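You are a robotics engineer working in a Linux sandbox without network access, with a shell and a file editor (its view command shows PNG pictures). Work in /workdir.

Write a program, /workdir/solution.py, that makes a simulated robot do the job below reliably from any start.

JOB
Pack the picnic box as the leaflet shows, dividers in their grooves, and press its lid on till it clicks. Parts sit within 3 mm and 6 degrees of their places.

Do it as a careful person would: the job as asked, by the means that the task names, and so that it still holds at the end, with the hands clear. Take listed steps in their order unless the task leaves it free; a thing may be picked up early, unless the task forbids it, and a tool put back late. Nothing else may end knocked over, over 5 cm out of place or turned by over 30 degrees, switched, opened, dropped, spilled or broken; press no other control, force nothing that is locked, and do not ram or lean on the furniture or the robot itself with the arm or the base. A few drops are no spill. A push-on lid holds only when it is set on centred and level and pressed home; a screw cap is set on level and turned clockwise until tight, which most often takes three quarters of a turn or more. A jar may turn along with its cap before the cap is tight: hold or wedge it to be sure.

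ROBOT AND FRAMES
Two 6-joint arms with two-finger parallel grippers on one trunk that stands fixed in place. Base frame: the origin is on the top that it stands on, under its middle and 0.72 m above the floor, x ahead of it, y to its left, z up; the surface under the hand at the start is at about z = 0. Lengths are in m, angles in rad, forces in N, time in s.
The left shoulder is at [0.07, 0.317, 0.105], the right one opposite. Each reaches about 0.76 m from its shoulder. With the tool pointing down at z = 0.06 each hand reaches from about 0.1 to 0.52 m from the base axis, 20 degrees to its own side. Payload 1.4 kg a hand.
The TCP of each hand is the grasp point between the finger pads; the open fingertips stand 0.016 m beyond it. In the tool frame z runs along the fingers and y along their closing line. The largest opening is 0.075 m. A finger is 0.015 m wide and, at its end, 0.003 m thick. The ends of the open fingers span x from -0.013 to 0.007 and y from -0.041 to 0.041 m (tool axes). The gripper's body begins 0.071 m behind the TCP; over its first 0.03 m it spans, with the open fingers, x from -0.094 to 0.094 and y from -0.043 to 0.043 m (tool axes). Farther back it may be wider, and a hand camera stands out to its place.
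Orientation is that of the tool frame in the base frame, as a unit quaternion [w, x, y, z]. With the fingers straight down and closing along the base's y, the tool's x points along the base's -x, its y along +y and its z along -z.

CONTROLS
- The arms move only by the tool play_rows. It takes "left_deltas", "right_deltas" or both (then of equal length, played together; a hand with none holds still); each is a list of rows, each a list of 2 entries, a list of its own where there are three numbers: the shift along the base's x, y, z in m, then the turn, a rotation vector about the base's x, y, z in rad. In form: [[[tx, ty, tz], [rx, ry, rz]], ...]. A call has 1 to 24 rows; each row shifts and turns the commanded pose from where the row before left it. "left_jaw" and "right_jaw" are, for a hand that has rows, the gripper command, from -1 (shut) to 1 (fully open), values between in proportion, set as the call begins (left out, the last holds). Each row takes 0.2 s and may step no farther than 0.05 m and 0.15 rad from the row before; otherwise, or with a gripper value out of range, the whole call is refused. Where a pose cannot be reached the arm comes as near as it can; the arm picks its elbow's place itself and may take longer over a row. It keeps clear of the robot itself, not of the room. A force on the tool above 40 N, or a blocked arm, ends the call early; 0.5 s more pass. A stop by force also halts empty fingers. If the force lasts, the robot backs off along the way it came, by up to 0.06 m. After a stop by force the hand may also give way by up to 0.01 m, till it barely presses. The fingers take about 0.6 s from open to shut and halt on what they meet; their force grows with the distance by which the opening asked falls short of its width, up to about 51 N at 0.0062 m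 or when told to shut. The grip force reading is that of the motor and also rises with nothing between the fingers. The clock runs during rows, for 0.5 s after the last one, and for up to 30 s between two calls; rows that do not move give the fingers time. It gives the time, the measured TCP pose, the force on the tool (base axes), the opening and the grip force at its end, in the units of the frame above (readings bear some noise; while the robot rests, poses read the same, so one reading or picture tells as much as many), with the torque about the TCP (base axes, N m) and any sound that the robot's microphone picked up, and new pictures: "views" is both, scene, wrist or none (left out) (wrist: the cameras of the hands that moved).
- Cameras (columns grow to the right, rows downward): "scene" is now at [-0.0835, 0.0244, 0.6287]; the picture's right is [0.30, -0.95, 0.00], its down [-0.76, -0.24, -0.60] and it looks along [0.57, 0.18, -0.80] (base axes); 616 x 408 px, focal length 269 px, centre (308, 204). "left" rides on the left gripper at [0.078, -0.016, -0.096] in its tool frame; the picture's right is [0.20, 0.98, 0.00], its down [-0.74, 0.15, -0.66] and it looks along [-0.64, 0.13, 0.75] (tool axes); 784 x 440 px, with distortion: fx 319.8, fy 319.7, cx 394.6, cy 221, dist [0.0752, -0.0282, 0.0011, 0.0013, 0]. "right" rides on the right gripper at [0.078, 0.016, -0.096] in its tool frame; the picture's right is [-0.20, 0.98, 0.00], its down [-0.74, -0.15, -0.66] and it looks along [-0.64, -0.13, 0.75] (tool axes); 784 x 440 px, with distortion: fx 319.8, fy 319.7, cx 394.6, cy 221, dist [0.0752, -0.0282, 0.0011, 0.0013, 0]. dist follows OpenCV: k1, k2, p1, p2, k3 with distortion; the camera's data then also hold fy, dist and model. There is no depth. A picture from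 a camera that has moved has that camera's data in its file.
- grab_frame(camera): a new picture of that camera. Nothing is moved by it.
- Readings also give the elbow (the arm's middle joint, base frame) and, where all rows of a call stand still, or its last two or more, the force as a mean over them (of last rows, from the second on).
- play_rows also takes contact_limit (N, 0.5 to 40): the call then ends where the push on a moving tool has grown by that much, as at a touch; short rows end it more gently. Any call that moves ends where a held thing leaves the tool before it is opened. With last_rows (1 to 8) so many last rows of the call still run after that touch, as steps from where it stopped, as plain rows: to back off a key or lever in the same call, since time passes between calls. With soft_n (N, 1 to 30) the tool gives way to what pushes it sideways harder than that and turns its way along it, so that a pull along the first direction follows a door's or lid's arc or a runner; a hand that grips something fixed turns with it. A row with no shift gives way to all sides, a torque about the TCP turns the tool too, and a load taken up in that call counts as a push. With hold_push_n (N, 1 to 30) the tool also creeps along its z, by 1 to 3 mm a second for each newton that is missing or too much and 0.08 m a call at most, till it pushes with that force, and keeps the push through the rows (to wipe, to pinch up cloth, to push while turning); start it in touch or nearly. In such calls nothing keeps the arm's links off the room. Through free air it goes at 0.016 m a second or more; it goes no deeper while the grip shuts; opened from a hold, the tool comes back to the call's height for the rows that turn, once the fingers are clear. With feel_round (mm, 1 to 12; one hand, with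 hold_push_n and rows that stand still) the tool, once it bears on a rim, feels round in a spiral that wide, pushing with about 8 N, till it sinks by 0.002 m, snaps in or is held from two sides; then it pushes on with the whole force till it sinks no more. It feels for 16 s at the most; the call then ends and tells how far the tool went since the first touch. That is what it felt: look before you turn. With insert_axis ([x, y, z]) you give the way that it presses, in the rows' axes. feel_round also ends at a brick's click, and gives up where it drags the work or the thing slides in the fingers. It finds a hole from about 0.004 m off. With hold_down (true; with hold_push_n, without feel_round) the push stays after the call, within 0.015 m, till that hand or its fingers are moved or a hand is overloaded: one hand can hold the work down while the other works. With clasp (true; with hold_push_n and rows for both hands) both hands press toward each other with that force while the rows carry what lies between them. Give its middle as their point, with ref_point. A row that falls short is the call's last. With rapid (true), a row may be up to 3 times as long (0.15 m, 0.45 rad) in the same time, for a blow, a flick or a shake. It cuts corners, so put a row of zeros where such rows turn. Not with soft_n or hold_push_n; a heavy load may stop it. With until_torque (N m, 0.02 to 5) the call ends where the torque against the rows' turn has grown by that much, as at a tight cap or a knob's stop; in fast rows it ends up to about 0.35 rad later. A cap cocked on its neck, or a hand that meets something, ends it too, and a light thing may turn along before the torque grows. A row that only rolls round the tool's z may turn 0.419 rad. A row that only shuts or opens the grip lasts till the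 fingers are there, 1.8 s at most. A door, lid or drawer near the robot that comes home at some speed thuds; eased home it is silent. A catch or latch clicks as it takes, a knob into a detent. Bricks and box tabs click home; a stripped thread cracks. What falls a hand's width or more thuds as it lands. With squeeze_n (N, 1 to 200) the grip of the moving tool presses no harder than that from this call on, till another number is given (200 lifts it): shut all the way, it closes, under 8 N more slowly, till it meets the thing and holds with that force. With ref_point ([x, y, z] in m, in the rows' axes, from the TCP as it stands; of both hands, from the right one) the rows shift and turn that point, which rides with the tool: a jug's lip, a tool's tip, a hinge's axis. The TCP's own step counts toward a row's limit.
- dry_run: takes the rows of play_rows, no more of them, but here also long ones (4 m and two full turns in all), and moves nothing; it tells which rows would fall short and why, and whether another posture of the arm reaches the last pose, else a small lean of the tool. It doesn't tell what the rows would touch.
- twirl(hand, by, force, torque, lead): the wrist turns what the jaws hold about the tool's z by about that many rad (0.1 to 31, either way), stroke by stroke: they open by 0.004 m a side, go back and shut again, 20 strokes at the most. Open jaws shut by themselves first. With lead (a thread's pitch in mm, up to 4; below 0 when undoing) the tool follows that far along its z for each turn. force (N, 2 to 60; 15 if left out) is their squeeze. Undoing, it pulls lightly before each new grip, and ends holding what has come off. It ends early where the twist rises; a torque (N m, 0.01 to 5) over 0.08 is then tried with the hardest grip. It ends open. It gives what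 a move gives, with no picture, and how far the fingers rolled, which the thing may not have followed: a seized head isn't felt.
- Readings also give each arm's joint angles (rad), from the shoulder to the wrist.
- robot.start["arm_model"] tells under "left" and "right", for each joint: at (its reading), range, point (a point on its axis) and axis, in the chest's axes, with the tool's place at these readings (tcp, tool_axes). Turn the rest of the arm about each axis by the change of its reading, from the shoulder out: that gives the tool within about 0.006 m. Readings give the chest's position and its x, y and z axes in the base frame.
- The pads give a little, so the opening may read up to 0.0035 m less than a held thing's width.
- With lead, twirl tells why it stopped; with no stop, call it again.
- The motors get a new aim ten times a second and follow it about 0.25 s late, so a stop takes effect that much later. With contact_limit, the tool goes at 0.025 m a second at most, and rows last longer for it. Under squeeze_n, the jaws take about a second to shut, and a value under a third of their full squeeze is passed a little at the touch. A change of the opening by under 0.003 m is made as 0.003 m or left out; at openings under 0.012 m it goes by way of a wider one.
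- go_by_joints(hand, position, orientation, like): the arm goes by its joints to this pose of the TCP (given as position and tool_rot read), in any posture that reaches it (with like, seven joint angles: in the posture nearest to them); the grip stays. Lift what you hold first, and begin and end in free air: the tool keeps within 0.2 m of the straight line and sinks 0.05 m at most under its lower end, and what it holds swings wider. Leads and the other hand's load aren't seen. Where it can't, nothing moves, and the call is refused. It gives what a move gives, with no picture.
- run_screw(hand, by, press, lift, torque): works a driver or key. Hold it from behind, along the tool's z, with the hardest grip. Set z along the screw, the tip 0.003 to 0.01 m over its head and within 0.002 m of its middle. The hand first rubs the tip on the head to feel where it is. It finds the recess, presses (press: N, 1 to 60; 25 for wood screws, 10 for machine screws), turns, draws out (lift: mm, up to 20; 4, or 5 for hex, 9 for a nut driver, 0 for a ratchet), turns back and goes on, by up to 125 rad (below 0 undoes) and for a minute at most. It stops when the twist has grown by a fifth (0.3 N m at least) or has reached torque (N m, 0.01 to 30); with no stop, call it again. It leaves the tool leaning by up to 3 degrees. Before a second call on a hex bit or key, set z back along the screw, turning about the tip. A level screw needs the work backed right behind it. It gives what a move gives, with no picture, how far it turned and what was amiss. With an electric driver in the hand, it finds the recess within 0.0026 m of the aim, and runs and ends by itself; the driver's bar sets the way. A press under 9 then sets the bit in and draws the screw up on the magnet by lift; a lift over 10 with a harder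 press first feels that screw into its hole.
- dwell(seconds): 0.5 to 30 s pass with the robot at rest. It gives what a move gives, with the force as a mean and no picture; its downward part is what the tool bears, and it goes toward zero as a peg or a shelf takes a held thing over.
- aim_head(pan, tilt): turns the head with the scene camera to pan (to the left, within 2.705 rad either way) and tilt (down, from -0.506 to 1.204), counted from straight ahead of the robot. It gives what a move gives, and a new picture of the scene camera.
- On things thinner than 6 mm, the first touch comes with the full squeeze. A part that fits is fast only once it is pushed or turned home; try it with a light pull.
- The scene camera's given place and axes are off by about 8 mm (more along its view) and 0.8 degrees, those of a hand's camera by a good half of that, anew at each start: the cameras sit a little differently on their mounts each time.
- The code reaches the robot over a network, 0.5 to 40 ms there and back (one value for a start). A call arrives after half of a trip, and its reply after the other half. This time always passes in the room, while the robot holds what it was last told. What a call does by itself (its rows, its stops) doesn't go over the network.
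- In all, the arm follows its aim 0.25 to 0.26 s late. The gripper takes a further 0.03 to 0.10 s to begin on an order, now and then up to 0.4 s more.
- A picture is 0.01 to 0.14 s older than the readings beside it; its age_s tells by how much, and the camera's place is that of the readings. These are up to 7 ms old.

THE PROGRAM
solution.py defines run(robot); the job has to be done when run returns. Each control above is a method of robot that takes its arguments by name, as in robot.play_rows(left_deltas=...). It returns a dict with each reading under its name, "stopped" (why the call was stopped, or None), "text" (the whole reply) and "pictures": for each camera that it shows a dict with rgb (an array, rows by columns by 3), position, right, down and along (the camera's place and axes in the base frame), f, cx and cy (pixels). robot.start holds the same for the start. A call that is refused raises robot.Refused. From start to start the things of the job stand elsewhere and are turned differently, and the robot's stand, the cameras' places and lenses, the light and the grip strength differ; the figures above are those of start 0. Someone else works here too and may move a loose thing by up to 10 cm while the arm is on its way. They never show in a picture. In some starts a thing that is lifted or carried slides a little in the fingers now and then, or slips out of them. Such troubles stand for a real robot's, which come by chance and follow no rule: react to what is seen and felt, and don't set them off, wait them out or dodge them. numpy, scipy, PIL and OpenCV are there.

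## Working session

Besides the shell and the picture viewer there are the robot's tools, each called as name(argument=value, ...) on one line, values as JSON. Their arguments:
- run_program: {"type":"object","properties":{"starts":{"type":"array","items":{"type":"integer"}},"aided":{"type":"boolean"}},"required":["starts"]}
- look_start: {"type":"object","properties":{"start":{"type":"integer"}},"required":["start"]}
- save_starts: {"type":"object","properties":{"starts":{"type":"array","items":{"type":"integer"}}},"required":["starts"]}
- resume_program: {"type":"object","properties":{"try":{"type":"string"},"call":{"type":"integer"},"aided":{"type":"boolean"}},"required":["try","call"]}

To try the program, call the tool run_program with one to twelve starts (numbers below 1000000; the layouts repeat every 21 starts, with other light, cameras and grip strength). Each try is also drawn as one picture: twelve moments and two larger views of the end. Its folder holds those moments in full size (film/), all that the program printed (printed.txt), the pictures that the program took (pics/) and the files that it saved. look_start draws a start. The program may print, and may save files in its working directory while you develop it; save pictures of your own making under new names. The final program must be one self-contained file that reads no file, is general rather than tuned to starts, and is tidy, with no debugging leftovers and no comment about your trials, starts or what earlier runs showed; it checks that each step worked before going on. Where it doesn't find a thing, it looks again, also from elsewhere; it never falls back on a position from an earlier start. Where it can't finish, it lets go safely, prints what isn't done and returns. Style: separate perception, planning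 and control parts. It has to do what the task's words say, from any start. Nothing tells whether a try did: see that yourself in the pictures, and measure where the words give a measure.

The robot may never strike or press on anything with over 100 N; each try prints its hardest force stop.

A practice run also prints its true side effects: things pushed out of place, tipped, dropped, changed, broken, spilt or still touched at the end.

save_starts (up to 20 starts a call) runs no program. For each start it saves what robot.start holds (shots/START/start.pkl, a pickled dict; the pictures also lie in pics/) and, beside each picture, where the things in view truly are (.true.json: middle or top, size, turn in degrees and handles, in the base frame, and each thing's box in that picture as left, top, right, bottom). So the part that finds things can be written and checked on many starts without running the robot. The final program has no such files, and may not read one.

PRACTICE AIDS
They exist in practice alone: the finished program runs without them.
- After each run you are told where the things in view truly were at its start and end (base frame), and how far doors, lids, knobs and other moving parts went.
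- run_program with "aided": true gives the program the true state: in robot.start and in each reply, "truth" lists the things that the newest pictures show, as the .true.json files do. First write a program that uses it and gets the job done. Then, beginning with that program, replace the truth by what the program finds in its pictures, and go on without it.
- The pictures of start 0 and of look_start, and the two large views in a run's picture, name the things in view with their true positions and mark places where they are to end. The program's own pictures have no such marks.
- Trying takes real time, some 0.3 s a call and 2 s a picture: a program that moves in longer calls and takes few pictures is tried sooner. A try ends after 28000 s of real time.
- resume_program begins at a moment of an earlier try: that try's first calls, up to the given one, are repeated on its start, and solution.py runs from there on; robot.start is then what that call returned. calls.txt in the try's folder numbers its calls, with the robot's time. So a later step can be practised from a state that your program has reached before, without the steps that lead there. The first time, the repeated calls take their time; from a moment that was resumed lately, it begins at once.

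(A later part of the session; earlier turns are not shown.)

run_program(starts=[96,97,98,99,100,101,102,103,104,108,111,114], aided=true)

```text
start 96: the program ran to its end; ended at 699 s after 535 calls; force stops 0; side effects: picnic cake1 broken; picture: runs/036_start96/film.png
truly, at the start (base frame, m): seaweed rice roll middle [0.644, 0.653, 0.021], turned -58.0 degrees; long divider middle [0.297, 0.021, 0.026], turned -135.0 degrees; short divider middle [0.269, 0.049, 0.026], turned -135.0 degrees; sauce bottle middle [0.354, 0.004, 0.026], turned 154.0 degrees; seaweed rice roll middle [0.501, 0.726, 0.015], turned 125.0 degrees; seaweed rice roll middle [0.499, 0.567, 0.021], turned 49.0 degrees; seaweed rice roll middle [0.448, 0.449, 0.021], turned -116.0 degrees; fluted cup middle [0.346, 0.565, 0.011], turned -143.0 degrees; rice cake middle [0.136, 0.204, 0.022], turned -133.0 degrees; fluted cup middle [0.235, 0.321, 0.015], turned -43.0 degrees; rice cake middle [0.256, 0.45, 0.016], turned -76.0 degrees; omelette slice middle [0.247, 0.156, 0.021], turned -135.0 degrees; omelette slice middle [0.23, 0.101, 0.021], turned 144.0 degrees; snap lid middle [0.712, 0.465, 0.031], turned 131.0 degrees; flags drawer middle [0.437, -0.414, 0.042], slid to 0.0 (shut 0.0, open 0.22); candles drawer middle [0.437, -0.414, -0.098], slid to 0.0 (shut 0.0, open 0.22)
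truly, at the end (base frame, m): seaweed rice roll middle [0.378, 0.162, 0.025], turned -130.0 degrees; long divider middle [0.405, 0.224, 0.027], turned -135.0 degrees; short divider middle [0.363, 0.245, 0.027], turned -45.0 degrees; sauce bottle middle [0.318, 0.199, 0.03], turned -113.0 degrees; seaweed rice roll middle [0.408, 0.192, 0.025], turned 16.0 degrees; seaweed rice roll middle [0.438, 0.221, 0.025], turned 50.0 degrees; seaweed rice roll middle [0.468, 0.251, 0.025], turned 176.0 degrees; fluted cup middle [0.421, 0.3, 0.021], turned -45.0 degrees; rice cake middle [0.419, 0.301, 0.029], turned 116.0 degrees; fluted cup middle [0.383, 0.265, 0.021], turned -112.0 degrees; rice cake middle [0.383, 0.266, 0.029], turned -161.0 degrees; omelette slice middle [0.352, 0.232, 0.025], turned 45.0 degrees; omelette slice middle [0.337, 0.216, 0.025], turned 45.0 degrees; snap lid middle [0.392, 0.238, 0.051], turned -135.0 degrees; picnic box middle [0.392, 0.238, 0.019], turned -135.0 degrees; picnic lunch kit board middle [0.438, 0.297, 0.009], turned -135.0 degrees
truly, parts that move: flags drawer slides from 0 (shut) to 220 (open) mm: 0 at the start, 0 to 0 on the way, 0 at the end; candles drawer slides from 0 (shut) to 220 (open) mm: 0 at the start, 0 to 0 on the way, 0 at the end
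The box is packed and its lid has clicked home.

start 97: the program ran to its end; ended at 614 s after 407 calls; force stops 0; side effects: picnic cake2 is still touched; picnic box is still touched; picnic cup1 is still touched; picnic cake1 is still touched; picture: runs/036_start97/film.png
truly, at the start (base frame, m): seaweed rice roll middle [0.442, 0.68, 0.015], turned -31.0 degrees; long divider middle [0.297, 0.021, 0.026], turned -135.0 degrees; short divider middle [0.269, 0.049, 0.026], turned -135.0 degrees; sauce bottle middle [0.165, 0.014, 0.026], turned 89.0 degrees; seaweed rice roll middle [0.495, 0.637, 0.015], turned 53.0 degrees; seaweed rice roll middle [0.541, 0.534, 0.021], turned -135.0 degrees; seaweed rice roll middle [0.337, 0.477, 0.015], turned -111.0 degrees; fluted cup middle [0.447, 0.536, 0.015], turned 133.0 degrees; rice cake middle [0.252, 0.296, 0.022], turned 130.0 degrees; fluted cup middle [0.225, 0.436, 0.011], turned 5.0 degrees; rice cake middle [0.128, 0.247, 0.014], turned 43.0 degrees; omelette slice middle [0.114, 0.027, 0.018], turned 140.0 degrees; omelette slice middle [0.343, -0.033, 0.018], turned 180.0 degrees; snap lid middle [0.654, 0.463, 0.031], turned -135.0 degrees; flags drawer middle [0.437, -0.414, 0.042], slid to 0.0 (shut 0.0, open 0.22); candles drawer middle [0.437, -0.414, -0.098], slid to 0.0 (shut 0.0, open 0.22)
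truly, at the end (base frame, m): seaweed rice roll middle [0.403, 0.187, 0.025], turned -114.0 degrees; long divider middle [0.401, 0.218, 0.027], turned -135.0 degrees; short divider middle [0.359, 0.239, 0.027], turned 135.0 degrees; sauce bottle middle [0.165, 0.014, 0.026], turned 89.0 degrees; seaweed rice roll middle [0.373, 0.157, 0.025], turned -19.0 degrees; seaweed rice roll middle [0.433, 0.217, 0.025], turned -175.0 degrees; seaweed rice roll middle [0.464, 0.245, 0.025], turned 168.0 degrees; fluted cup middle [0.415, 0.296, 0.026], turned 70.0 degrees; rice cake middle [0.414, 0.295, 0.034], turned 24.0 degrees; fluted cup middle [0.379, 0.26, 0.021], turned 65.0 degrees; rice cake middle [0.408, 0.432, 0.05], turned 19.0 degrees; omelette slice middle [0.114, 0.027, 0.018], turned 140.0 degrees; omelette slice middle [0.343, -0.033, 0.018], turned 179.0 degrees; snap lid middle [0.654, 0.463, 0.031], turned -135.0 degrees; picnic lunch kit board middle [0.438, 0.297, 0.009], turned -135.0 degrees; picnic box middle [0.388, 0.232, 0.019], turned -135.0 degrees
truly, parts that move: flags drawer slides from 0 (shut) to 220 (open) mm: 0 at the start, 0 to 0 on the way, 0 at the end; candles drawer slides from 0 (shut) to 220 (open) mm: 0 at the start, 0 to 0 on the way, 0 at the end
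Setback with the long divider: the hand does not get where it should
Setback with the pink cake: it is not seen in the fingers
The pink cake has slipped out of the fingers.
Setback with the green cake: no grip reaches it
Setback with the green cake: no grip reaches it
Setback with the green cake: no grip reaches it
Setback with the green cake: no grip reaches it
Setback with the green cake: no grip reaches it
Setback with the green cake: the hand does not get where it should
Setback with the green cake: the hand does not get where it should
ABORT

start 98: the program ran to its end; ended at 581 s after 441 calls; force stops 0; side effects: none; picture: runs/036_start98/film.png
truly, at the start (base frame, m): seaweed rice roll middle [0.443, 0.711, 0.015], turned 115.0 degrees; long divider middle [0.297, 0.021, 0.026], turned -135.0 degrees; short divider middle [0.269, 0.049, 0.026], turned -135.0 degrees; sauce bottle middle [0.163, 0.071, 0.026], turned -135.0 degrees; seaweed rice roll middle [0.639, 0.64, 0.021], turned -82.0 degrees; seaweed rice roll middle [0.541, 0.534, 0.021], turned -135.0 degrees; seaweed rice roll middle [0.395, 0.447, 0.021], turned -108.0 degrees; fluted cup middle [0.324, 0.386, 0.017], turned 139.0 degrees; rice cake middle [0.188, 0.286, 0.016], turned -16.0 degrees; fluted cup middle [0.261, 0.346, 0.015], turned -66.0 degrees; rice cake middle [0.105, 0.151, 0.022], turned -165.0 degrees; omelette slice middle [0.162, -0.001, 0.019], turned 73.0 degrees; omelette slice middle [0.238, 0.116, 0.021], turned 90.0 degrees; snap lid middle [0.654, 0.463, 0.031], turned -135.0 degrees; flags drawer middle [0.437, -0.414, 0.042], slid to 0.0 (shut 0.0, open 0.22); candles drawer middle [0.437, -0.414, -0.098], slid to 0.0 (shut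 0.0, open 0.22)
truly, at the end (base frame, m): seaweed rice roll middle [0.409, 0.191, 0.025], turned 22.0 degrees; long divider middle [0.405, 0.223, 0.027], turned -135.0 degrees; short divider middle [0.363, 0.243, 0.027], turned 135.0 degrees; sauce bottle middle [0.318, 0.198, 0.03], turned -11.0 degrees; seaweed rice roll middle [0.378, 0.161, 0.025], turned 120.0 degrees; seaweed rice roll middle [0.438, 0.22, 0.025], turned 164.0 degrees; seaweed rice roll middle [0.468, 0.251, 0.025], turned 180.0 degrees; fluted cup middle [0.421, 0.3, 0.021], turned 120.0 degrees; rice cake middle [0.419, 0.3, 0.029], turned -60.0 degrees; fluted cup middle [0.384, 0.264, 0.021], turned -143.0 degrees; rice cake middle [0.385, 0.265, 0.029], turned -165.0 degrees; omelette slice middle [0.335, 0.215, 0.025], turned -135.0 degrees; omelette slice middle [0.352, 0.231, 0.025], turned 45.0 degrees; snap lid middle [0.392, 0.237, 0.051], turned -135.0 degrees; picnic box middle [0.392, 0.237, 0.019], turned -135.0 degrees; picnic lunch kit board middle [0.438, 0.297, 0.009], turned -135.0 degrees
truly, parts that move: flags drawer slides from 0 (shut) to 220 (open) mm: 0 at the start, 0 to 0 on the way, 0 at the end; candles drawer slides from 0 (shut) to 220 (open) mm: 0 at the start, 0 to 0 on the way, 0 at the end
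The box is packed and its lid has clicked home.

start 99: the program ran to its end; ended at 723 s after 512 calls; force stops 0; side effects: none; picture: runs/036_start99/film.png
truly, at the start (base frame, m): seaweed rice roll middle [0.662, 0.654, 0.019], turned 165.0 degrees; long divider middle [0.297, 0.021, 0.026], turned -135.0 degrees; short divider middle [0.269, 0.049, 0.026], turned -135.0 degrees; sauce bottle middle [0.198, 0.023, 0.026], turned -51.0 degrees; seaweed rice roll middle [0.524, 0.62, 0.015], turned 72.0 degrees; seaweed rice roll middle [0.541, 0.534, 0.021], turned -135.0 degrees; seaweed rice roll middle [0.405, 0.485, 0.02], turned -154.0 degrees; fluted cup middle [0.361, 0.43, 0.017], turned -67.0 degrees; rice cake middle [0.126, 0.091, 0.022], turned -48.0 degrees; fluted cup middle [0.097, 0.172, 0.017], turned 29.0 degrees; rice cake middle [0.143, 0.336, 0.016], turned 100.0 degrees; omelette slice middle [0.247, 0.156, 0.021], turned -135.0 degrees; omelette slice middle [0.227, 0.097, 0.021], turned 147.0 degrees; snap lid middle [0.654, 0.463, 0.031], turned -135.0 degrees; flags drawer middle [0.437, -0.414, 0.042], slid to 0.0 (shut 0.0, open 0.22); candles drawer middle [0.437, -0.414, -0.098], slid to 0.0 (shut 0.0, open 0.22)
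truly, at the end (base frame, m): seaweed rice roll middle [0.376, 0.159, 0.025], turned 10.0 degrees; long divider middle [0.403, 0.22, 0.027], turned 45.0 degrees; short divider middle [0.361, 0.24, 0.027], turned 135.0 degrees; sauce bottle middle [0.316, 0.195, 0.03], turned 41.0 degrees; seaweed rice roll middle [0.405, 0.187, 0.025], turned 26.0 degrees; seaweed rice roll middle [0.433, 0.217, 0.025], turned -179.0 degrees; seaweed rice roll middle [0.464, 0.247, 0.025], turned 46.0 degrees; fluted cup middle [0.418, 0.296, 0.021], turned -72.0 degrees; rice cake middle [0.418, 0.297, 0.029], turned 95.0 degrees; fluted cup middle [0.381, 0.262, 0.021], turned -136.0 degrees; rice cake middle [0.381, 0.26, 0.029], turned -42.0 degrees; omelette slice middle [0.35, 0.228, 0.025], turned -134.0 degrees; omelette slice middle [0.333, 0.212, 0.025], turned -136.0 degrees; snap lid middle [0.39, 0.233, 0.051], turned -136.0 degrees; picnic box middle [0.39, 0.233, 0.019], turned -135.0 degrees; picnic lunch kit board middle [0.438, 0.297, 0.009], turned -135.0 degrees
truly, parts that move: flags drawer slides from 0 (shut) to 220 (open) mm: 0 at the start, 0 to 0 on the way, 0 at the end; candles drawer slides from 0 (shut) to 220 (open) mm: 0 at the start, 0 to 0 on the way, 0 at the end
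Setback with the roll: the arm would be overstretched
The box is packed and its lid has clicked home.

start 100: the program ran to its end; ended at 731 s after 527 calls; force stops 0; side effects: none; picture: runs/036_start100/film.png
truly, at the start (base frame, m): seaweed rice roll middle [0.479, 0.656, 0.015], turned -109.0 degrees; long divider middle [0.297, 0.021, 0.026], turned -135.0 degrees; short divider middle [0.269, 0.049, 0.026], turned -135.0 degrees; sauce bottle middle [0.175, 0.038, 0.026], turned 83.0 degrees; seaweed rice roll middle [0.646, 0.651, 0.021], turned -86.0 degrees; seaweed rice roll middle [0.541, 0.534, 0.021], turned -135.0 degrees; seaweed rice roll middle [0.457, 0.458, 0.021], turned -137.0 degrees; fluted cup middle [0.262, 0.496, 0.011], turned 84.0 degrees; rice cake middle [0.136, 0.075, 0.022], turned -172.0 degrees; fluted cup middle [0.198, 0.337, 0.011], turned 29.0 degrees; rice cake middle [0.158, 0.191, 0.022], turned 119.0 degrees; omelette slice middle [0.357, -0.035, 0.01], turned -59.0 degrees; omelette slice middle [0.24, 0.082, 0.021], turned -28.0 degrees; snap lid middle [0.684, 0.477, 0.031], turned 135.0 degrees; flags drawer middle [0.437, -0.414, 0.042], slid to 0.0 (shut 0.0, open 0.22); candles drawer middle [0.437, -0.414, -0.098], slid to 0.0 (shut 0.0, open 0.22)
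truly, at the end (base frame, m): seaweed rice roll middle [0.44, 0.22, 0.025], turned -161.0 degrees; long divider middle [0.406, 0.223, 0.027], turned -135.0 degrees; short divider middle [0.363, 0.244, 0.027], turned 135.0 degrees; sauce bottle middle [0.318, 0.2, 0.03], turned -142.0 degrees; seaweed rice roll middle [0.409, 0.191, 0.025], turned 174.0 degrees; seaweed rice roll middle [0.467, 0.252, 0.025], turned 155.0 degrees; seaweed rice roll middle [0.379, 0.161, 0.025], turned 16.0 degrees; fluted cup middle [0.421, 0.301, 0.021], turned 24.0 degrees; rice cake middle [0.42, 0.301, 0.029], turned -59.0 degrees; fluted cup middle [0.383, 0.265, 0.021], turned 111.0 degrees; rice cake middle [0.384, 0.265, 0.029], turned -49.0 degrees; omelette slice middle [0.336, 0.218, 0.025], turned 46.0 degrees; omelette slice middle [0.352, 0.231, 0.025], turned 47.0 degrees; snap lid middle [0.392, 0.237, 0.051], turned 45.0 degrees; picnic box middle [0.392, 0.237, 0.019], turned -135.0 degrees; picnic lunch kit board middle [0.438, 0.297, 0.009], turned -135.0 degrees
truly, parts that move: flags drawer slides from 0 (shut) to 220 (open) mm: 0 at the start, 0 to 0 on the way, 0 at the end; candles drawer slides from 0 (shut) to 220 (open) mm: 0 at the start, 0 to 0 on the way, 0 at the end
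Setback with the roll: the roll is not where it was
Setback with the bottle: stopped in row 7 (left hand): the held thing left the tool; the commanded pose is now the measured one
The bottle has slipped out of the fingers.
Setback with the lid: the hand does not get where it should
The box is packed and its lid has clicked home.

start 101: the program ran to its end; ended at 778 s after 540 calls; force stops 0; side effects: none; picture: runs/036_start101/film.png
truly, at the start (base frame, m): seaweed rice roll middle [0.27, 0.362, 0.021], turned 54.0 degrees; long divider middle [0.445, -0.325, 0.026], turned -90.0 degrees; short divider middle [0.405, -0.325, 0.026], turned -90.0 degrees; sauce bottle middle [0.337, -0.366, 0.026], turned 145.0 degrees; seaweed rice roll middle [0.139, 0.209, 0.015], turned -65.0 degrees; seaweed rice roll middle [0.232, 0.15, 0.021], turned 53.0 degrees; fluted cup middle [0.109, 0.028, 0.011], turned 128.0 degrees; rice cake middle [0.161, -0.26, 0.016], turned -130.0 degrees; fluted cup middle [0.257, -0.263, 0.017], turned -84.0 degrees; rice cake middle [0.249, -0.382, 0.022], turned -164.0 degrees; omelette slice middle [0.315, -0.265, 0.021], turned -90.0 degrees; omelette slice middle [0.313, -0.458, 0.015], turned 91.0 degrees; snap lid middle [0.385, 0.24, 0.031], turned -90.0 degrees; picnic box middle [0.36, -0.102, 0.019], turned -90.0 degrees; picnic lunch kit board middle [0.35, -0.03, 0.009], turned -90.0 degrees; teal class t-shirt middle [0.303, 0.534, 0.032], its own corners (two of the hem, then the upper outer ends) [[0.224, 0.53, 0.001], [0.296, 0.538, 0.001], [0.352, 0.436, 0.001], [0.248, 0.611, 0.001]], the middle of its top edge [0.387, 0.512, 0.005], 21% lying open
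truly, at the end (base frame, m): seaweed rice roll middle [0.403, -0.082, 0.025], turned 98.0 degrees; long divider middle [0.378, -0.105, 0.027], turned 90.0 degrees; short divider middle [0.335, -0.12, 0.027], turned -180.0 degrees; sauce bottle middle [0.334, -0.183, 0.03], turned -108.0 degrees; seaweed rice roll middle [0.403, -0.166, 0.025], turned 29.0 degrees; seaweed rice roll middle [0.402, -0.04, 0.025], turned -180.0 degrees; seaweed rice roll middle [0.403, -0.126, 0.025], turned 14.0 degrees; fluted cup middle [0.335, -0.04, 0.021], turned 77.0 degrees; rice cake middle [0.334, -0.041, 0.029], turned 64.0 degrees; fluted cup middle [0.334, -0.091, 0.021], turned -8.0 degrees; rice cake middle [0.335, -0.092, 0.029], turned -152.0 degrees; omelette slice middle [0.334, -0.137, 0.025], turned -90.0 degrees; omelette slice middle [0.334, -0.159, 0.025], turned 89.0 degrees; snap lid middle [0.359, -0.104, 0.051], turned -90.0 degrees; teal class t-shirt middle [0.303, 0.534, 0.032], its own corners (two of the hem, then the upper outer ends) [[0.224, 0.53, 0.001], [0.296, 0.538, 0.001], [0.352, 0.436, 0.001], [0.248, 0.611, 0.001]], the middle of its top edge [0.387, 0.512, 0.005], 21% lying open; picnic box middle [0.359, -0.104, 0.019], turned -90.0 degrees
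Setback with the roll: the arm does not reach there
Setback with the roll: the arm does not reach there
Setback with the blue cup: stopped in row 8 (right hand): the held thing left the tool; the commanded pose is now the measured one
The blue cup has slipped out of the fingers.
Setback with the green cake: it is not seen in the fingers
The green cake has slipped out of the fingers.
The box is packed and its lid has clicked home.

start 102: the program ran to its end; ended at 833 s after 576 calls; force stops 0; side effects: none; picture: runs/036_start102/film.png
truly, at the start (base frame, m): seaweed rice roll middle [0.67, 0.65, 0.018], turned -149.0 degrees; long divider middle [0.297, 0.021, 0.026], turned -135.0 degrees; short divider middle [0.269, 0.049, 0.026], turned -135.0 degrees; sauce bottle middle [0.163, 0.071, 0.026], turned -135.0 degrees; seaweed rice roll middle [0.438, 0.725, 0.015], turned 77.0 degrees; seaweed rice roll middle [0.559, 0.53, 0.021], turned -16.0 degrees; seaweed rice roll middle [0.356, 0.593, 0.015], turned 151.0 degrees; fluted cup middle [0.389, 0.434, 0.017], turned -118.0 degrees; rice cake middle [0.129, 0.163, 0.022], turned 137.0 degrees; fluted cup middle [0.248, 0.378, 0.011], turned 148.0 degrees; rice cake middle [0.192, 0.443, 0.016], turned -87.0 degrees; omelette slice middle [0.108, 0.022, 0.015], turned 80.0 degrees; omelette slice middle [0.257, 0.104, 0.021], turned -3.0 degrees; snap lid middle [0.654, 0.463, 0.031], turned -135.0 degrees; flags drawer middle [0.437, -0.414, 0.042], slid to 0.0 (shut 0.0, open 0.22); candles drawer middle [0.437, -0.414, -0.098], slid to 0.0 (shut 0.0, open 0.22)
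truly, at the end (base frame, m): seaweed rice roll middle [0.439, 0.221, 0.025], turned 117.0 degrees; long divider middle [0.406, 0.223, 0.027], turned -135.0 degrees; short divider middle [0.364, 0.244, 0.027], turned 135.0 degrees; sauce bottle middle [0.319, 0.2, 0.03], turned -8.0 degrees; seaweed rice roll middle [0.408, 0.192, 0.025], turned -13.0 degrees; seaweed rice roll middle [0.467, 0.251, 0.025], turned -72.0 degrees; seaweed rice roll middle [0.378, 0.161, 0.025], turned 121.0 degrees; fluted cup middle [0.421, 0.3, 0.021], turned -118.0 degrees; rice cake middle [0.421, 0.3, 0.029], turned 138.0 degrees; fluted cup middle [0.385, 0.264, 0.021], turned 97.0 degrees; rice cake middle [0.385, 0.266, 0.029], turned 124.0 degrees; omelette slice middle [0.336, 0.217, 0.025], turned -135.0 degrees; omelette slice middle [0.354, 0.233, 0.025], turned -135.0 degrees; snap lid middle [0.393, 0.237, 0.051], turned -135.0 degrees; picnic box middle [0.393, 0.237, 0.019], turned -135.0 degrees; picnic lunch kit board middle [0.438, 0.297, 0.009], turned -135.0 degrees
truly, parts that move: flags drawer slides from 0 (shut) to 220 (open) mm: 0 at the start, 0 to 0 on the way, 0 at the end; candles drawer slides from 0 (shut) to 220 (open) mm: 0 at the start, 0 to 0 on the way, 0 at the end
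Setback with the roll: it was something else
Setback with the omelette: the omelette is not where it was
The box is packed and its lid has clicked home.

start 103: the program ran to its end; ended at 844 s after 623 calls; force stops 0; side effects: none; picture: runs/036_start103/film.png
truly, at the start (base frame, m): seaweed rice roll middle [0.656, 0.658, 0.019], turned 125.0 degrees; long divider middle [0.297, 0.021, 0.026], turned -135.0 degrees; short divider middle [0.269, 0.049, 0.026], turned -135.0 degrees; sauce bottle middle [0.177, 0.042, 0.026], turned -38.0 degrees; seaweed rice roll middle [0.452, 0.65, 0.015], turned -83.0 degrees; seaweed rice roll middle [0.526, 0.544, 0.021], turned 51.0 degrees; seaweed rice roll middle [0.315, 0.432, 0.015], turned 137.0 degrees; fluted cup middle [0.236, 0.512, 0.011], turned 53.0 degrees; rice cake middle [0.242, 0.385, 0.016], turned -122.0 degrees; fluted cup middle [0.137, 0.248, 0.011], turned 60.0 degrees; rice cake middle [0.161, 0.346, 0.016], turned 174.0 degrees; omelette slice middle [0.338, -0.008, 0.021], turned 112.0 degrees; omelette slice middle [0.262, 0.132, 0.021], turned 22.0 degrees; snap lid middle [0.741, 0.49, 0.03], turned 142.0 degrees; flags drawer middle [0.437, -0.414, 0.042], slid to 0.0 (shut 0.0, open 0.22); candles drawer middle [0.437, -0.414, -0.098], slid to 0.0 (shut 0.0, open 0.22)
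truly, at the end (base frame, m): seaweed rice roll middle [0.407, 0.19, 0.025], turned 32.0 degrees; long divider middle [0.405, 0.222, 0.027], turned 45.0 degrees; short divider middle [0.362, 0.242, 0.027], turned 135.0 degrees; sauce bottle middle [0.317, 0.198, 0.03], turned 91.0 degrees; seaweed rice roll middle [0.437, 0.22, 0.025], turned -158.0 degrees; seaweed rice roll middle [0.467, 0.251, 0.025], turned -11.0 degrees; seaweed rice roll middle [0.378, 0.161, 0.025], turned 72.0 degrees; fluted cup middle [0.42, 0.299, 0.021], turned 29.0 degrees; rice cake middle [0.418, 0.299, 0.029], turned 172.0 degrees; fluted cup middle [0.383, 0.262, 0.021], turned 152.0 degrees; rice cake middle [0.382, 0.262, 0.029], turned 9.0 degrees; omelette slice middle [0.334, 0.215, 0.025], turned -134.0 degrees; omelette slice middle [0.351, 0.231, 0.025], turned 45.0 degrees; snap lid middle [0.775, 0.491, 0.029], turned 164.0 degrees; cupcake middle [0.532, -0.409, 0.192]; flags drawer middle [0.437, -0.414, 0.042], slid to 0.0 (shut 0.0, open 0.22)
truly, parts that move: flags drawer slides from 0 (shut) to 220 (open) mm: 0 at the start, 0 to 0 on the way, 0 at the end; candles drawer slides from 0 (shut) to 220 (open) mm: 0 at the start, 0 to 0 on the way, 0 at the end
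Setback with the roll: the roll is not where it was
Setback with the roll: it is not seen in the fingers
The roll has slipped out of the fingers.
Setback with the lid: the fingers did not close on it
Setback with the lid: no grip reaches it
Setback with the lid: no grip reaches it
Setback with the lid: no grip reaches it
Setback with the lid: no grip reaches it
Setback with the lid: no grip reaches it
Setback with the lid: no grip reaches it
ABORT

start 104: the program ran to its end; ended at 732 s after 538 calls; force stops 0; side effects: none; picture: runs/036_start104/film.png
truly, at the start (base frame, m): seaweed rice roll middle [0.735, 0.595, 0.015], turned 48.0 degrees; long divider middle [0.297, 0.021, 0.026], turned -135.0 degrees; short divider middle [0.269, 0.049, 0.026], turned -135.0 degrees; sauce bottle middle [0.189, 0.032, 0.026], turned -52.0 degrees; seaweed rice roll middle [0.544, 0.55, 0.021], turned 136.0 degrees; seaweed rice roll middle [0.495, 0.583, 0.019], turned -26.0 degrees; seaweed rice roll middle [0.33, 0.548, 0.015], turned -58.0 degrees; fluted cup middle [0.36, 0.405, 0.017], turned 73.0 degrees; rice cake middle [0.132, 0.191, 0.022], turned -74.0 degrees; fluted cup middle [0.24, 0.415, 0.011], turned -109.0 degrees; rice cake middle [0.259, 0.192, 0.022], turned 34.0 degrees; omelette slice middle [0.116, 0.013, 0.015], turned -155.0 degrees; omelette slice middle [0.339, -0.041, 0.015], turned -25.0 degrees; snap lid middle [0.654, 0.463, 0.031], turned -135.0 degrees; flags drawer middle [0.437, -0.414, 0.042], slid to 0.0 (shut 0.0, open 0.22); candles drawer middle [0.437, -0.414, -0.098], slid to 0.0 (shut 0.0, open 0.22)
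truly, at the end (base frame, m): seaweed rice roll middle [0.38, 0.163, 0.025], turned 117.0 degrees; long divider middle [0.406, 0.224, 0.027], turned -135.0 degrees; short divider middle [0.364, 0.244, 0.027], turned 135.0 degrees; sauce bottle middle [0.32, 0.199, 0.03], turned 58.0 degrees; seaweed rice roll middle [0.437, 0.221, 0.025], turned 96.0 degrees; seaweed rice roll middle [0.467, 0.251, 0.025], turned -133.0 degrees; seaweed rice roll middle [0.41, 0.192, 0.025], turned -96.0 degrees; fluted cup middle [0.421, 0.302, 0.021], turned -7.0 degrees; rice cake middle [0.422, 0.301, 0.029], turned 39.0 degrees; fluted cup middle [0.385, 0.265, 0.021], turned -83.0 degrees; rice cake middle [0.385, 0.264, 0.029], turned 129.0 degrees; omelette slice middle [0.352, 0.234, 0.025], turned 45.0 degrees; omelette slice middle [0.337, 0.217, 0.025], turned 45.0 degrees; snap lid middle [0.393, 0.238, 0.051], turned -135.0 degrees; picnic box middle [0.393, 0.238, 0.019], turned -135.0 degrees; picnic lunch kit board middle [0.438, 0.297, 0.009], turned -135.0 degrees
truly, parts that move: flags drawer slides from 0 (shut) to 220 (open) mm: 0 at the start, 0 to 0 on the way, 0 at the end; candles drawer slides from 0 (shut) to 220 (open) mm: 0 at the start, 0 to 0 on the way, 0 at the end
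Setback with the roll: the roll is not where it was
The box is packed and its lid has clicked home.

start 108: the program ran to its end; ended at 812 s after 599 calls; force stops 0; side effects: none; picture: runs/036_start108/film.png
truly, at the start (base frame, m): seaweed rice roll middle [0.622, 0.701, 0.018], turned -69.0 degrees; long divider middle [0.297, 0.021, 0.026], turned -135.0 degrees; short divider middle [0.269, 0.049, 0.026], turned -135.0 degrees; sauce bottle middle [0.357, -0.022, 0.02], turned 137.0 degrees; seaweed rice roll middle [0.525, 0.668, 0.015], turned -142.0 degrees; seaweed rice roll middle [0.287, 0.355, 0.021], turned 97.0 degrees; seaweed rice roll middle [0.355, 0.545, 0.015], turned -34.0 degrees; fluted cup middle [0.466, 0.401, 0.017], turned -24.0 degrees; rice cake middle [0.092, 0.132, 0.022], turned 64.0 degrees; fluted cup middle [0.268, 0.282, 0.017], turned 139.0 degrees; rice cake middle [0.168, 0.19, 0.022], turned -139.0 degrees; omelette slice middle [0.218, 0.071, 0.021], turned -150.0 degrees; omelette slice middle [0.302, -0.09, 0.01], turned 130.0 degrees; snap lid middle [0.687, 0.441, 0.031], turned 38.0 degrees; flags drawer middle [0.437, -0.414, 0.042], slid to 0.0 (shut 0.0, open 0.22); candles drawer middle [0.437, -0.414, -0.098], slid to 0.0 (shut 0.0, open 0.22)
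truly, at the end (base frame, m): seaweed rice roll middle [0.376, 0.161, 0.025], turned 150.0 degrees; long divider middle [0.404, 0.222, 0.027], turned 44.0 degrees; short divider middle [0.362, 0.242, 0.027], turned -45.0 degrees; sauce bottle middle [0.316, 0.198, 0.03], turned -135.0 degrees; seaweed rice roll middle [0.438, 0.22, 0.025], turned 155.0 degrees; seaweed rice roll middle [0.467, 0.248, 0.025], turned 48.0 degrees; seaweed rice roll middle [0.407, 0.19, 0.025], turned -102.0 degrees; fluted cup middle [0.421, 0.297, 0.021], turned -19.0 degrees; rice cake middle [0.42, 0.297, 0.029], turned -139.0 degrees; fluted cup middle [0.382, 0.263, 0.021], turned 152.0 degrees; rice cake middle [0.383, 0.263, 0.029], turned 113.0 degrees; omelette slice middle [0.351, 0.232, 0.025], turned -136.0 degrees; omelette slice middle [0.336, 0.215, 0.025], turned -136.0 degrees; snap lid middle [0.391, 0.235, 0.051], turned 44.0 degrees; picnic box middle [0.391, 0.235, 0.019], turned -136.0 degrees; picnic lunch kit board middle [0.438, 0.297, 0.009], turned -135.0 degrees
truly, parts that move: flags drawer slides from 0 (shut) to 220 (open) mm: 0 at the start, 0 to 0 on the way, 0 at the end; candles drawer slides from 0 (shut) to 220 (open) mm: 0 at the start, 0 to 0 on the way, 0 at the end
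Setback with the long divider: it has not found its second groove
Setback with the roll: the arm would be overstretched
Setback with the roll: the roll is not where it was
Setback with the lid: the hand does not get where it should
Setback with the lid: the lid is not where it was
The box is packed and its lid has clicked home.

start 111: the program ran to its end; ended at 354 s after 183 calls; force stops 0; side effects: none; picture: runs/036_start111/film.png
truly, at the start (base frame, m): seaweed rice roll middle [0.535, 0.62, 0.019], turned 166.0 degrees; long divider middle [0.297, 0.021, 0.026], turned -135.0 degrees; short divider middle [0.269, 0.049, 0.026], turned -135.0 degrees; sauce bottle middle [0.198, 0.041, 0.026], turned -72.0 degrees; seaweed rice roll middle [0.569, 0.74, 0.015], turned 125.0 degrees; seaweed rice roll middle [0.541, 0.534, 0.021], turned -135.0 degrees; seaweed rice roll middle [0.368, 0.587, 0.015], turned 153.0 degrees; fluted cup middle [0.456, 0.414, 0.017], turned 22.0 degrees; rice cake middle [0.296, 0.303, 0.022], turned -9.0 degrees; fluted cup middle [0.242, 0.385, 0.011], turned 114.0 degrees; rice cake middle [0.136, 0.078, 0.022], turned 153.0 degrees; omelette slice middle [0.242, 0.171, 0.021], turned -19.0 degrees; omelette slice middle [0.152, 0.004, 0.019], turned -179.0 degrees; snap lid middle [0.654, 0.463, 0.031], turned -135.0 degrees; flags drawer middle [0.437, -0.414, 0.042], slid to 0.0 (shut 0.0, open 0.22); cupcake middle [0.532, -0.409, 0.192]
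truly, at the end (base frame, m): seaweed rice roll middle [0.535, 0.62, 0.019], turned 166.0 degrees; long divider middle [0.407, 0.225, 0.027], turned -135.0 degrees; short divider middle [0.365, 0.245, 0.027], turned 135.0 degrees; sauce bottle middle [0.198, 0.041, 0.026], turned -72.0 degrees; seaweed rice roll middle [0.569, 0.74, 0.015], turned 125.0 degrees; seaweed rice roll middle [0.438, 0.224, 0.025], turned 164.0 degrees; seaweed rice roll middle [0.47, 0.254, 0.025], turned 70.0 degrees; fluted cup middle [0.456, 0.414, 0.017], turned 22.0 degrees; rice cake middle [0.296, 0.303, 0.022], turned -9.0 degrees; fluted cup middle [0.242, 0.385, 0.011], turned 114.0 degrees; rice cake middle [0.136, 0.078, 0.022], turned 153.0 degrees; omelette slice middle [0.242, 0.171, 0.021], turned -19.0 degrees; omelette slice middle [0.152, 0.004, 0.019], turned -179.0 degrees; snap lid middle [0.622, 0.55, 0.031], turned -133.0 degrees; cupcake middle [0.532, -0.409, 0.192]; flags drawer middle [0.437, -0.414, 0.042], slid to 0.0 (shut 0.0, open 0.22)
truly, parts that move: flags drawer slides from 0 (shut) to 220 (open) mm: 0 at the start, 0 to 0 on the way, 0 at the end
Setback with the roll: no grip reaches it
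Setback with the roll: no grip reaches it
Setback with the roll: no grip reaches it
Setback with the roll: no grip reaches it
Setback with the roll: no grip reaches it
Setback with the roll: no grip reaches it
Setback with the roll: no grip reaches it
Setback with the roll: no grip reaches it
Setback with the roll: no grip reaches it
ABORT

start 114: the program ran to its end; ended at 776 s after 536 calls; force stops 0; side effects: none; picture: runs/036_start114/film.png
truly, at the start (base frame, m): seaweed rice roll middle [0.617, 0.641, 0.021], turned 11.0 degrees; long divider middle [0.297, 0.021, 0.026], turned -135.0 degrees; short divider middle [0.269, 0.049, 0.026], turned -135.0 degrees; sauce bottle middle [0.31, -0.079, 0.01], turned -134.0 degrees; seaweed rice roll middle [0.559, 0.578, 0.021], turned 59.0 degrees; seaweed rice roll middle [0.247, 0.399, 0.015], turned -179.0 degrees; seaweed rice roll middle [0.429, 0.617, 0.015], turned -178.0 degrees; fluted cup middle [0.377, 0.473, 0.014], turned -139.0 degrees; rice cake middle [0.074, 0.055, 0.014], turned -38.0 degrees; fluted cup middle [0.205, 0.33, 0.011], turned -27.0 degrees; rice cake middle [0.245, 0.239, 0.022], turned -75.0 degrees; omelette slice middle [0.161, 0.088, 0.021], turned -157.0 degrees; omelette slice middle [0.367, -0.012, 0.018], turned -126.0 degrees; snap lid middle [0.709, 0.464, 0.031], turned 49.0 degrees; flags drawer middle [0.437, -0.414, 0.042], slid to 0.0 (shut 0.0, open 0.22); candles drawer middle [0.437, -0.414, -0.098], slid to 0.0 (shut 0.0, open 0.22)
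truly, at the end (base frame, m): seaweed rice roll middle [0.379, 0.161, 0.025], turned 105.0 degrees; long divider middle [0.405, 0.223, 0.027], turned -135.0 degrees; short divider middle [0.363, 0.243, 0.027], turned 135.0 degrees; sauce bottle middle [0.318, 0.199, 0.03], turned 118.0 degrees; seaweed rice roll middle [0.409, 0.192, 0.025], turned -11.0 degrees; seaweed rice roll middle [0.467, 0.251, 0.025], turned 122.0 degrees; seaweed rice roll middle [0.439, 0.221, 0.025], turned -59.0 degrees; fluted cup middle [0.42, 0.301, 0.021], turned 133.0 degrees; rice cake middle [0.419, 0.301, 0.029], turned -137.0 degrees; fluted cup middle [0.384, 0.265, 0.021], turned -50.0 degrees; rice cake middle [0.383, 0.264, 0.029], turned -159.0 degrees; omelette slice middle [0.351, 0.232, 0.025], turned 45.0 degrees; omelette slice middle [0.336, 0.216, 0.025], turned 45.0 degrees; snap lid middle [0.392, 0.237, 0.051], turned 45.0 degrees; picnic box middle [0.392, 0.237, 0.019], turned -135.0 degrees; picnic lunch kit board middle [0.438, 0.297, 0.009], turned -135.0 degrees
truly, parts that move: flags drawer slides from 0 (shut) to 220 (open) mm: 0 at the start, 0 to 0 on the way, 0 at the end; candles drawer slides from 0 (shut) to 220 (open) mm: 0 at the start, 0 to 0 on the way, 0 at the end
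The box is packed and its lid has clicked home.
```

```bash
cd /workdir && ls && wc -l src/*.py && python3 fin.py 36
```

```text
__pycache__
a.py
b.py
ba0.py
bias.py
bt.py
build.py
cal.py
cb.py
col.py
crop.py
dev.py
e.py
e.txt
e2.txt
eh.py
er.py
es.py
ev
ev.py
fin.py
fing.py
fit0.py
held.py
inh.py
jt.py
jw.py
lag.py
lag2.py
ld.py
lg.py
lg.sh
main.py
mon.txt
mont.py
pics
pk.py
probe.py
rd.py
rec.py
rect.py
rel.py
replay.py
runs
rv.py
shots
smoke.py
snap.py
sol_rec.py
solution.py
src
src_bak1
src_bak2
src_bak3
start0
sub.py
sv.py
t_fing.py
t_fing2.py
t_log.py
t_plan.py
t_scene.py
tr.py
tune.py
v
viz.py
x_drag.py
zm.py
zoom.py
    91 src/a_geom.py
   265 src/b_parts.py
   270 src/c_image.py
   725 src/d_scene.py
   417 src/e_plan.py
   629 src/f_control.py
  2397 total
100 LD(-0.0 0.8) SD(-0.4 -1.0) ro(-0.6 -1.4) ro(-0.9 2.2) ro(-0.5 0.7) ro(-0.1 0.7) cu(-1.8 0.3) cu(-0.4 -1.2) ca(-1.1 -0.5) ca(-1.1 -0.5) om(0.0 1.0 y2) om(-0.9 -1.2) bo(-1.5 -1.2)
101 LD(1.0 0.0) SD(0.0 0.5) ro(-1.0 -0.8) ro(-1.0 0.2) ro(1.0 0.2) ro(-1.0 0.2) cu(0.0 1.0) cu(0.0 0.0) ca(1.0 0.0) ca(1.0 1.0) om(0.5 0.0) om(1.1 0.0) bo(-1.0 0.0)
102 LD(0.7 0.1) SD(-0.4 -1.0) ro(0.8 -1.4) ro(-0.2 0.0) ro(0.2 -1.4) ro(1.3 -0.7) cu(-0.3 0.3) cu(-0.4 0.3) ca(-0.3 0.3) ca(-1.8 -1.2) om(-2.1 0.3) om(0.5 -1.2) bo(-1.5 -1.2)
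103 LD(0.7 0.1) SD(1.0 -1.0) ro(-0.6 -1.4) ro(0.5 -0.7) ro(0.9 -0.7) ro(-0.1 -0.7) cu(-0.3 0.3) cu(1.0 0.3) ca(1.1 -1.2) ca(1.7 -0.5) om(0.0 -0.5) om(2.0 -1.2) bo(-0.1 -1.2)
104 LD(0.7 0.1) SD(0.3 -0.2) ro(1.5 -0.7) ro(1.9 -0.7) ro(-0.5 0.7) ro(-0.8 0.0) cu(-1.1 -0.5) cu(-0.4 0.3) ca(-1.1 1.0) ca(0.3 1.0) om(-0.7 -1.2) om(0.5 0.3) bo(-0.8 1.0)
108 LD(-0.3 -0.6) SD(-0.0 -0.7) ro(-0.7 -0.4) ro(-2.4 -0.4) ro(-1.2 -0.3) ro(-0.8 -1.0) cu(-0.6 1.2) cu(0.0 -1.4) ca(0.1 0.5) ca(-0.7 -0.7) om(-1.6 -0.6) om(-0.4 1.2) bo(-0.3 -0.5)
111 LD(0.0 -0.6) SD(-0.4 -1.0) ro(-2.1 -1.4) ro(-0.2 -2.8)
114 LD(0.7 0.1) SD(0.3 -0.2) ro(0.1 -0.7) ro(-0.9 0.7) ro(-1.2 0.0) ro(-0.1 0.7) cu(-1.1 -0.5) cu(-1.1 -0.5) ca(-0.3 -1.2) ca(0.3 -0.5) om(0.0 -0.5) om(0.5 0.3) bo(-0.8 -0.5)
96 LD(0.7 0.1) SD(-0.4 -1.0) ro(0.1 0.7) ro(0.5 0.7) ro(0.2 0.0) ro(0.6 0.0) cu(-0.3 1.7) cu(0.3 -0.5) ca(0.4 -0.5) ca(-0.4 -1.2) om(0.0 1.0) om(0.5 1.7) bo(-0.1 0.3)
97 LD(0.7 0.1) SD(-0.4 -1.0) ro(0.1 0.7) ro(-0.2 -1.4) ro(0.2 -1.4) ro(0.6 -1.4) cu(-0.3 -1.2 t19) cu(-0.4 -1.2) ca(1.1 -1.2 t17)
98 LD(0.7 0.1) SD(0.3 -0.2) ro(-0.6 0.0) ro(0.5 0.7) ro(-0.5 0.7) ro(0.6 0.0) cu(-1.1 1.0) cu(-0.4 0.3) ca(0.4 -0.5) ca(-1.8 0.3) om(0.0 1.0) om(2.0 0.3) bo(-0.1 0.3)
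99 LD(0.0 -0.6) SD(-0.4 -1.0) ro(0.8 -1.4) ro(1.9 -2.1) ro(0.9 -0.7) ro(-0.8 -1.4) cu(-0.3 0.3) cu(-1.1 -1.9) ca(-1.1 -0.5) ca(0.3 -0.5) om(-0.7 0.3) om(1.3 -0.5) bo(-0.8 -0.5)
```

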